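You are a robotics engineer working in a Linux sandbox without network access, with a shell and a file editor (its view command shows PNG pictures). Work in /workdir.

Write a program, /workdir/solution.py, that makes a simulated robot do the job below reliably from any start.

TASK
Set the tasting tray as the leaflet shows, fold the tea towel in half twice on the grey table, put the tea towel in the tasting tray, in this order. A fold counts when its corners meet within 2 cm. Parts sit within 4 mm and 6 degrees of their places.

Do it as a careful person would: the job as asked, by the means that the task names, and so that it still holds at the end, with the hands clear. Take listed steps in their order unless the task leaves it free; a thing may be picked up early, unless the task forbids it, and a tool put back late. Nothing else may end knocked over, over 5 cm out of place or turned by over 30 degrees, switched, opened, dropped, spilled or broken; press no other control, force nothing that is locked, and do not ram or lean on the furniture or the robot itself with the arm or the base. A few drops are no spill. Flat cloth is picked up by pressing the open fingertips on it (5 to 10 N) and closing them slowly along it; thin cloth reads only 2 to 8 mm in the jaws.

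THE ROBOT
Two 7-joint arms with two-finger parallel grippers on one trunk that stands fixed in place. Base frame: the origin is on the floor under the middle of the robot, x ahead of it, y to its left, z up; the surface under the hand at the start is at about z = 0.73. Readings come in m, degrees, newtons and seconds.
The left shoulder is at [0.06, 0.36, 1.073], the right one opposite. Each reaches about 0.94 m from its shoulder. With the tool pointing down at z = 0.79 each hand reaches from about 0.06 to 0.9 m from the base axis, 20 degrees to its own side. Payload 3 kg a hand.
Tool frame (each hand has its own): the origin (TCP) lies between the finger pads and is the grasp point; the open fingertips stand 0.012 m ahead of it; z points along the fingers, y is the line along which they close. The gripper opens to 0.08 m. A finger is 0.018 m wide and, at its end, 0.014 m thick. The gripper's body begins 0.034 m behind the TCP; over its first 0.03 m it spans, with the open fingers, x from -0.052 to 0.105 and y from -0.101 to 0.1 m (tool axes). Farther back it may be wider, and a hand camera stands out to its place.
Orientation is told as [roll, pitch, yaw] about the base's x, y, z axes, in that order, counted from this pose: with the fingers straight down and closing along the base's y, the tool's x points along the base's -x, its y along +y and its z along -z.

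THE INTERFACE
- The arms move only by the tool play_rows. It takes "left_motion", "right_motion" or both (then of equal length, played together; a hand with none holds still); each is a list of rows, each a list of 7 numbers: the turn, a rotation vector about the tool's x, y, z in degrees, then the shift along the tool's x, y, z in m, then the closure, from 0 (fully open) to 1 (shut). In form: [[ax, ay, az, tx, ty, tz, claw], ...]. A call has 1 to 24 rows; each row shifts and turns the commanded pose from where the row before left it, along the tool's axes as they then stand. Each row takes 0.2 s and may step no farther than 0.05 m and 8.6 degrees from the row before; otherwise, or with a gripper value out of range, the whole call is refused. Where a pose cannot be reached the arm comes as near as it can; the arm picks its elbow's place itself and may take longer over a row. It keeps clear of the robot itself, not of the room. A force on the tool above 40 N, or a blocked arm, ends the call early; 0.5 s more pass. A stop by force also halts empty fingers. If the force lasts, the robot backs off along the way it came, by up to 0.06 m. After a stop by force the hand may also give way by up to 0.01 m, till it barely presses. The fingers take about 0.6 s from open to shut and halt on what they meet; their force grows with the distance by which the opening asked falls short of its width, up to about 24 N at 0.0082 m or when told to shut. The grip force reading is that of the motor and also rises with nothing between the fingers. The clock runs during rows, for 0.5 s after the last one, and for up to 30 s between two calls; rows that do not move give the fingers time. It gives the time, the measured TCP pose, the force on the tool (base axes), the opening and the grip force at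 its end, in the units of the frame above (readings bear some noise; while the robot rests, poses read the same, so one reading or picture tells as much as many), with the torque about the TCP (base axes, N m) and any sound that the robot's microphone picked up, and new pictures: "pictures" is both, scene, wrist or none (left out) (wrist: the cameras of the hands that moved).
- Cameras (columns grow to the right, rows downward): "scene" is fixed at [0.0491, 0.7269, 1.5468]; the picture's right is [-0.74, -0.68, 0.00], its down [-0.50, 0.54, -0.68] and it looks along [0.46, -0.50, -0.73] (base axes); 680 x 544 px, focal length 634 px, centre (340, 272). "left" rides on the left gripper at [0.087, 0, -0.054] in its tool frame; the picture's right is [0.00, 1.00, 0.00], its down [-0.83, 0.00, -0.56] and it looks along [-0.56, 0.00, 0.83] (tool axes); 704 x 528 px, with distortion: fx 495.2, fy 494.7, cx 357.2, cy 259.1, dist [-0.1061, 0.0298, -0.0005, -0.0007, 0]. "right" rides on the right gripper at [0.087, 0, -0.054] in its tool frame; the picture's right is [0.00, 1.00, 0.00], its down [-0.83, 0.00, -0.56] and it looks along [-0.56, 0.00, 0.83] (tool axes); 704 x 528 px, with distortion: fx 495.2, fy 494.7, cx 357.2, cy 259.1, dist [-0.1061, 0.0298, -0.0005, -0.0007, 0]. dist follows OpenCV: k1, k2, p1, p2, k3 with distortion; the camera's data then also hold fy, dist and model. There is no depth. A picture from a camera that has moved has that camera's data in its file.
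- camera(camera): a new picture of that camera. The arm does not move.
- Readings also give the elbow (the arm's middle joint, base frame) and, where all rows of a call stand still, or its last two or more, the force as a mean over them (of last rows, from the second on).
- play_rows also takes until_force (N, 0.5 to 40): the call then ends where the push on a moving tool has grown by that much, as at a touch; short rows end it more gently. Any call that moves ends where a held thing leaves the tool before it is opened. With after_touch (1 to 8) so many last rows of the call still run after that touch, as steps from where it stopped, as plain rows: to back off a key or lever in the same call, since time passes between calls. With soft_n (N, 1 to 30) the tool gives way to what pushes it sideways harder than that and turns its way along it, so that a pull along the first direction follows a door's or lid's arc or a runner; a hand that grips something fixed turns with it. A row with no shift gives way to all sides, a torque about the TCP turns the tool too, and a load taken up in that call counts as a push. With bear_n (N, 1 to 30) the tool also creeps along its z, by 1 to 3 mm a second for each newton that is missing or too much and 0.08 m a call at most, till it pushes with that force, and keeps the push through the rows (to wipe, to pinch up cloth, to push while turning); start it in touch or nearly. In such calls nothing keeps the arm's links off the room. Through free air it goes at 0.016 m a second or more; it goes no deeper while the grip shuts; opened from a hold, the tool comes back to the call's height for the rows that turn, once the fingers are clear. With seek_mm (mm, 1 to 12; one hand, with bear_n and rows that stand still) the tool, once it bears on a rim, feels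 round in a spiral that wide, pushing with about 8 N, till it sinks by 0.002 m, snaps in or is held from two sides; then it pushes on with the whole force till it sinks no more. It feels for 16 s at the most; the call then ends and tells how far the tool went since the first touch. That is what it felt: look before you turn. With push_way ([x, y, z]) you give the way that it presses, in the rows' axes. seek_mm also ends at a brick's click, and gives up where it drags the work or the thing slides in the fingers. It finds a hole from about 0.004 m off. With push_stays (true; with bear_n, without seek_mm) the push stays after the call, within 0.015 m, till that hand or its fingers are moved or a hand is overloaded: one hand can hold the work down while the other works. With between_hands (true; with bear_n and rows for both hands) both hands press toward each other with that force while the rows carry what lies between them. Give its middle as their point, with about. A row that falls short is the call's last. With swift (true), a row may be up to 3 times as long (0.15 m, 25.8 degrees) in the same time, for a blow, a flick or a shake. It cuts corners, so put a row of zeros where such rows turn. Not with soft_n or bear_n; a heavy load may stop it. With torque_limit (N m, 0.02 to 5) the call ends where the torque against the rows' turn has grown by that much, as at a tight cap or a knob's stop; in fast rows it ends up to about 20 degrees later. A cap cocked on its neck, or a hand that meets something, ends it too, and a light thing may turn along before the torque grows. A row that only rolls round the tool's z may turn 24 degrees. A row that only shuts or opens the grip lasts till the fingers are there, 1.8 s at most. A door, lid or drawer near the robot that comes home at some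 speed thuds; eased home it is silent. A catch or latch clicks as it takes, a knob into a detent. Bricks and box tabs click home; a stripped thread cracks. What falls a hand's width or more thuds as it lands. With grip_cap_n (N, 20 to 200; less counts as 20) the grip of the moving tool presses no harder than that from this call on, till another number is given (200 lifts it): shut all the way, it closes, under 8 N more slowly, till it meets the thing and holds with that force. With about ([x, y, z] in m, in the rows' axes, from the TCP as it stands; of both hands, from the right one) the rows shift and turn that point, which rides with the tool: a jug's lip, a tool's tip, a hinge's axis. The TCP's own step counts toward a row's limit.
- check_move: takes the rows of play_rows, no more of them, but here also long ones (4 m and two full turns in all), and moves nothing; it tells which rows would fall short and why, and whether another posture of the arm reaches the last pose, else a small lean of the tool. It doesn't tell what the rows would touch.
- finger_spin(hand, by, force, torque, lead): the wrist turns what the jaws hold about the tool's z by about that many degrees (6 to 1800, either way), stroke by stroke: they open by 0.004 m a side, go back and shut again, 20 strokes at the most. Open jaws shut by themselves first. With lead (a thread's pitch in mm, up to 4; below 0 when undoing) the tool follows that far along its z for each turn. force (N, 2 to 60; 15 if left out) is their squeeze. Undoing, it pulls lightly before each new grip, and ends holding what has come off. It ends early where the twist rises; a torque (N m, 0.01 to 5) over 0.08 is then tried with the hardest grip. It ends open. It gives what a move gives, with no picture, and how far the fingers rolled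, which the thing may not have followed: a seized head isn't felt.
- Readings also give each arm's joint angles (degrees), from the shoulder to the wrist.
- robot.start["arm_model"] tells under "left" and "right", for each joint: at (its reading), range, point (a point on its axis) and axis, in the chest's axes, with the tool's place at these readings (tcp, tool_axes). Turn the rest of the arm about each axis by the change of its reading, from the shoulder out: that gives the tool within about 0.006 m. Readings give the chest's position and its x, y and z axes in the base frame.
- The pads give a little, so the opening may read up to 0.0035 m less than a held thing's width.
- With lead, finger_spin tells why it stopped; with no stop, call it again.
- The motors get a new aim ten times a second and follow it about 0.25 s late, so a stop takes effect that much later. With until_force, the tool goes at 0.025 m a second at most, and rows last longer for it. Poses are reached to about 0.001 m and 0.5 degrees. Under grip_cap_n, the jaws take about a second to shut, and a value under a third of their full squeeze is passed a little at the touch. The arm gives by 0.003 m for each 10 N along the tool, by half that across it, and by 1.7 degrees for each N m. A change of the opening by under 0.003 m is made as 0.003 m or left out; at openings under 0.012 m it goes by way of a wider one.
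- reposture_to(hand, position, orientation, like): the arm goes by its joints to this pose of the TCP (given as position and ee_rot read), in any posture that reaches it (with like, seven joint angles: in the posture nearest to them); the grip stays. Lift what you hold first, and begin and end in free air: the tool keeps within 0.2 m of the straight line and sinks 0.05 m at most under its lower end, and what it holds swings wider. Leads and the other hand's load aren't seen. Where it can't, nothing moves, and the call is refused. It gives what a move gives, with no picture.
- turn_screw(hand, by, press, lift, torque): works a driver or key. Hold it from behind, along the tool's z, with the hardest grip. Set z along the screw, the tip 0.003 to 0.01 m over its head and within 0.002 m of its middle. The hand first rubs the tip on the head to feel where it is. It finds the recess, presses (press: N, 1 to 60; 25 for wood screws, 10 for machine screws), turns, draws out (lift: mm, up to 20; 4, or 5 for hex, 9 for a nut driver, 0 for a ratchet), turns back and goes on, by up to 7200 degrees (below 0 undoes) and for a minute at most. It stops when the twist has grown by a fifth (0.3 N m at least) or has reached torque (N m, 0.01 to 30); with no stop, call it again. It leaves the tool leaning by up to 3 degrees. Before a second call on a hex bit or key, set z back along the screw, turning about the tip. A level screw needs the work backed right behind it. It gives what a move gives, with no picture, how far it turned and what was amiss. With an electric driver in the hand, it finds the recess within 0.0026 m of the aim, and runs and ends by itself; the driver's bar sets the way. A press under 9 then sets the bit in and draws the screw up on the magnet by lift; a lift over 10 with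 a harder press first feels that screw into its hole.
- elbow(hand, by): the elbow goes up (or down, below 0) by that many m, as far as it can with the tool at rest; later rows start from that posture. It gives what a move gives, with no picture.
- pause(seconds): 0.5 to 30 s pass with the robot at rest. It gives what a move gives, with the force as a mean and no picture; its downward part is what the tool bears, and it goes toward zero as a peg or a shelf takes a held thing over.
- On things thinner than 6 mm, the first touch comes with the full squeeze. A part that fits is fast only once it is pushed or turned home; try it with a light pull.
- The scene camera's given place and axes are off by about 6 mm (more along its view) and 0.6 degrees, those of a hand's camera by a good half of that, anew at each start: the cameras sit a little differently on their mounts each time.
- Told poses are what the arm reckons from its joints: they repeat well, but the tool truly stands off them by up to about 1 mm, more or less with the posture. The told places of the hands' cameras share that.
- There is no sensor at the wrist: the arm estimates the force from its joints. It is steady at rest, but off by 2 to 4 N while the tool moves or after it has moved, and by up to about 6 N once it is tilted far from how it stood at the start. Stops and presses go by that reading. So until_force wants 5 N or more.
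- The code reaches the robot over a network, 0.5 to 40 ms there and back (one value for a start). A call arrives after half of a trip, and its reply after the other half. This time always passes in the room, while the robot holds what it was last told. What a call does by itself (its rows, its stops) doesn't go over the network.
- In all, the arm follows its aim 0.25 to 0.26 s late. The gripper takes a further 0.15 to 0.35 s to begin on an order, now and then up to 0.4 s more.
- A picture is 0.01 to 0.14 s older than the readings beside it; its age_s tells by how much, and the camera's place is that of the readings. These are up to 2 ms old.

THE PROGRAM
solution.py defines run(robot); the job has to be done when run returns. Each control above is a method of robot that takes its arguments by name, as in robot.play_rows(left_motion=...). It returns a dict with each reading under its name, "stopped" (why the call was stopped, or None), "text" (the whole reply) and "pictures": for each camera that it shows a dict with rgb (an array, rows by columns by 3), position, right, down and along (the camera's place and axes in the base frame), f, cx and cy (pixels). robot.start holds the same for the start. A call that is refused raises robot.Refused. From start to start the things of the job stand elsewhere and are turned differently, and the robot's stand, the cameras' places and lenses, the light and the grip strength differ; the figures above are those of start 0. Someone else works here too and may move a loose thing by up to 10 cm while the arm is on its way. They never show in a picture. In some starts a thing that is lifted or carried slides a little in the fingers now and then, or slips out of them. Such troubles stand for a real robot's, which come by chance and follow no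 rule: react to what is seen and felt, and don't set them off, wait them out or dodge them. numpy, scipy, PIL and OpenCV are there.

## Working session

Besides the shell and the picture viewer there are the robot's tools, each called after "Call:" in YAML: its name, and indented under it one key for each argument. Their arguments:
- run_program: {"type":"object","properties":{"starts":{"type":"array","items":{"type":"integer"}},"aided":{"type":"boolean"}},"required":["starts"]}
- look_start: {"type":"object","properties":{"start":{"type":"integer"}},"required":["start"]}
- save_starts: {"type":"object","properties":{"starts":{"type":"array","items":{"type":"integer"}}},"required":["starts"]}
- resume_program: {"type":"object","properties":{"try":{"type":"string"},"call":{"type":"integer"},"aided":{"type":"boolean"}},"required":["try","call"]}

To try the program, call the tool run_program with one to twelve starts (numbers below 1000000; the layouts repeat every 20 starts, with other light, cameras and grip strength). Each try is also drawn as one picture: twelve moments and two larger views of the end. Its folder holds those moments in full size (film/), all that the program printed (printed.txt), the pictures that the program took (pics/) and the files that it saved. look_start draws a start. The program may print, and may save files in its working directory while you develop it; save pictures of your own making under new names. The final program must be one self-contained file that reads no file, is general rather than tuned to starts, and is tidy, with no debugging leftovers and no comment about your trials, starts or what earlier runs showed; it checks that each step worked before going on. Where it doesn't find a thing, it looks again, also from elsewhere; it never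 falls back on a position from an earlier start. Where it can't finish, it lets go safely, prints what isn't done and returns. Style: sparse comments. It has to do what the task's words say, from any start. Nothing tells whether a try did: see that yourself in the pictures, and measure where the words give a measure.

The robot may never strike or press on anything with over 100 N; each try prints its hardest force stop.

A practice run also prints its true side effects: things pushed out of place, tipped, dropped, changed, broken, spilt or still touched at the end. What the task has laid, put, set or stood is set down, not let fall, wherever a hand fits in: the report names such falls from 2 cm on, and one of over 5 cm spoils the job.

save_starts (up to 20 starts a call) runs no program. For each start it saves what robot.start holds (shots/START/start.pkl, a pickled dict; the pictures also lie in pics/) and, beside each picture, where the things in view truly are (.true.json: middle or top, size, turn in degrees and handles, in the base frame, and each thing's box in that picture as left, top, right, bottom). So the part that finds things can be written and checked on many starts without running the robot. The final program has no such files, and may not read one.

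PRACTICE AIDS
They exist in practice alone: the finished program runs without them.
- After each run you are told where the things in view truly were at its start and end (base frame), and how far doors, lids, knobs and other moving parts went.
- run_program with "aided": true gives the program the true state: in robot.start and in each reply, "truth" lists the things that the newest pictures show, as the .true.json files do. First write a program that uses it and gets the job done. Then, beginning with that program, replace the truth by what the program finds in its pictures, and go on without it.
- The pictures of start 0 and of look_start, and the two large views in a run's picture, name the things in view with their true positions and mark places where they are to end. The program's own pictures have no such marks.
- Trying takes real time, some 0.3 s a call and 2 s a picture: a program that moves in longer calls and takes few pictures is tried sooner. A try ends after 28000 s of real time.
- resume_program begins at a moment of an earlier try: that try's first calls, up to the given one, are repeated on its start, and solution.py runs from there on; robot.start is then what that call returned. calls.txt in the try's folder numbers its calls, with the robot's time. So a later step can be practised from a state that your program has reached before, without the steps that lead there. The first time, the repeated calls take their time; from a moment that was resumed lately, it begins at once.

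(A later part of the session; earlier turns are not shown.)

```bash
cd /workdir; for d in runs/179*; do echo "== $d $(grep -c LOOK $d/log.txt) looks, $(grep -c ' iron' $d/log.txt) irons"; grep -E "TROUBLE|GAVE|TRAYDONE" $d/log.txt | cut -c1-130 | head -8; grep LOOK $d/log.txt | tail -1 | cut -c1-200; done
```

```text
== runs/179_start124 0 looks, 0 irons
 100   74 #52 TROUBLE this is not the cup None
 172  134 #87 TROUBLE the cup has moved None
 255  197 #124 TROUBLE the cup has moved None
 319  260 #159 TROUBLE the cup has moved None
 380  318 #196 TROUBLE the cup has moved None
 439  376 #231 TROUBLE the cup has moved None
 503  439 #268 TROUBLE the cup has moved None
 563  497 #305 TROUBLE the cup has moved None
== runs/179_start125 20 looks, 5 irons
 188  162 #136 TROUBLE the caddy has moved None
 314  272 #216 TRAYDONE
1171  929 #556 LOOK 2 s3t2 area 0.0346 True [229. 153. 228. 156.] [278. 274.] rag 7 
== runs/179_start126 21 looks, 4 irons
 250  220 #185 TRAYDONE
1423 1082 #623 LOOK 2 s2t1 area 0.0344 True [220. 144. 227. 156.] [277. 261.] rag 8 
== runs/179_start127 16 looks, 4 irons
 265  226 #193 TRAYDONE
 966  744 #464 LOOK 2 s2t1 area 0.0322 True [232.  90. 233. 158.] [275. 246.] rag 31 
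== runs/179_start128 19 looks, 3 irons
 249  224 #184 TRAYDONE
1173  945 #545 LOOK 2 s4t3 area 0.0337 True [206. 143. 230. 155.] [271. 256.] rag 12 
== runs/179_start129 21 looks, 6 irons
 251  208 #183 TRAYDONE
1128  870 #529 LOOK 2 s3t2 area 0.0339 True [230. 139. 229. 155.] [274. 271.] rag 9 
== runs/179_start130 15 looks, 2 irons
 251  219 #186 TRAYDONE
 351  279 #215 TROUBLE the towel is not in the fingers
 436  340 #249 TROUBLE the towel is not in the fingers
1067  791 #488 LOOK 2 s2t1 area 0.0321 True [190. 144. 227. 155.] [273. 237.] rag 14 
== runs/179_start131 21 looks, 5 irons
 243  211 #182 TRAYDONE
 857  677 #424 TROUBLE the towel is not in the fingers
1135  899 #546 LOOK 2 s3t2 area 0.0345 True [229. 146. 229. 155.] [283. 265.] rag 10 
== runs/179_start132 21 looks, 5 irons
 244  217 #185 TRAYDONE
1195  957 #569 LOOK 2 s4t3 area 0.0344 True [229. 152. 229. 155.] [276. 275.] rag 6 
== runs/179_start133 26 looks, 10 irons
 254  219 #193 TRAYDONE
1321 1068 #643 LOOK 2 s4t4 area 0.0321 True [228. 108. 226. 154.] [268. 254.] rag 21 
== runs/179_start134 28 looks, 9 irons
  85   52 #27 TROUBLE the cup is not where it was None
 256  209 #150 TROUBLE the right hand did not arrive (stopped in row 14 (right hand): the held thing left the tool; the commanded 
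 412  363 #220 TROUBLE the sand timer slipped out None
 657  613 #387 TRAYDONE
1609 1389 #792 TROUBLE the right hand did not arrive (None)
1874 1631 #928 LOOK 2 s5t4 area 0.0326 True [229. 119. 216. 155.] [269. 252.] rag 17 
== runs/179_start135 18 looks, 4 irons
 258  220 #190 TRAYDONE
1088  856 #508 LOOK 2 s3t2 area 0.0337 True [222. 141. 226. 156.] [271. 266.] rag 7 
```

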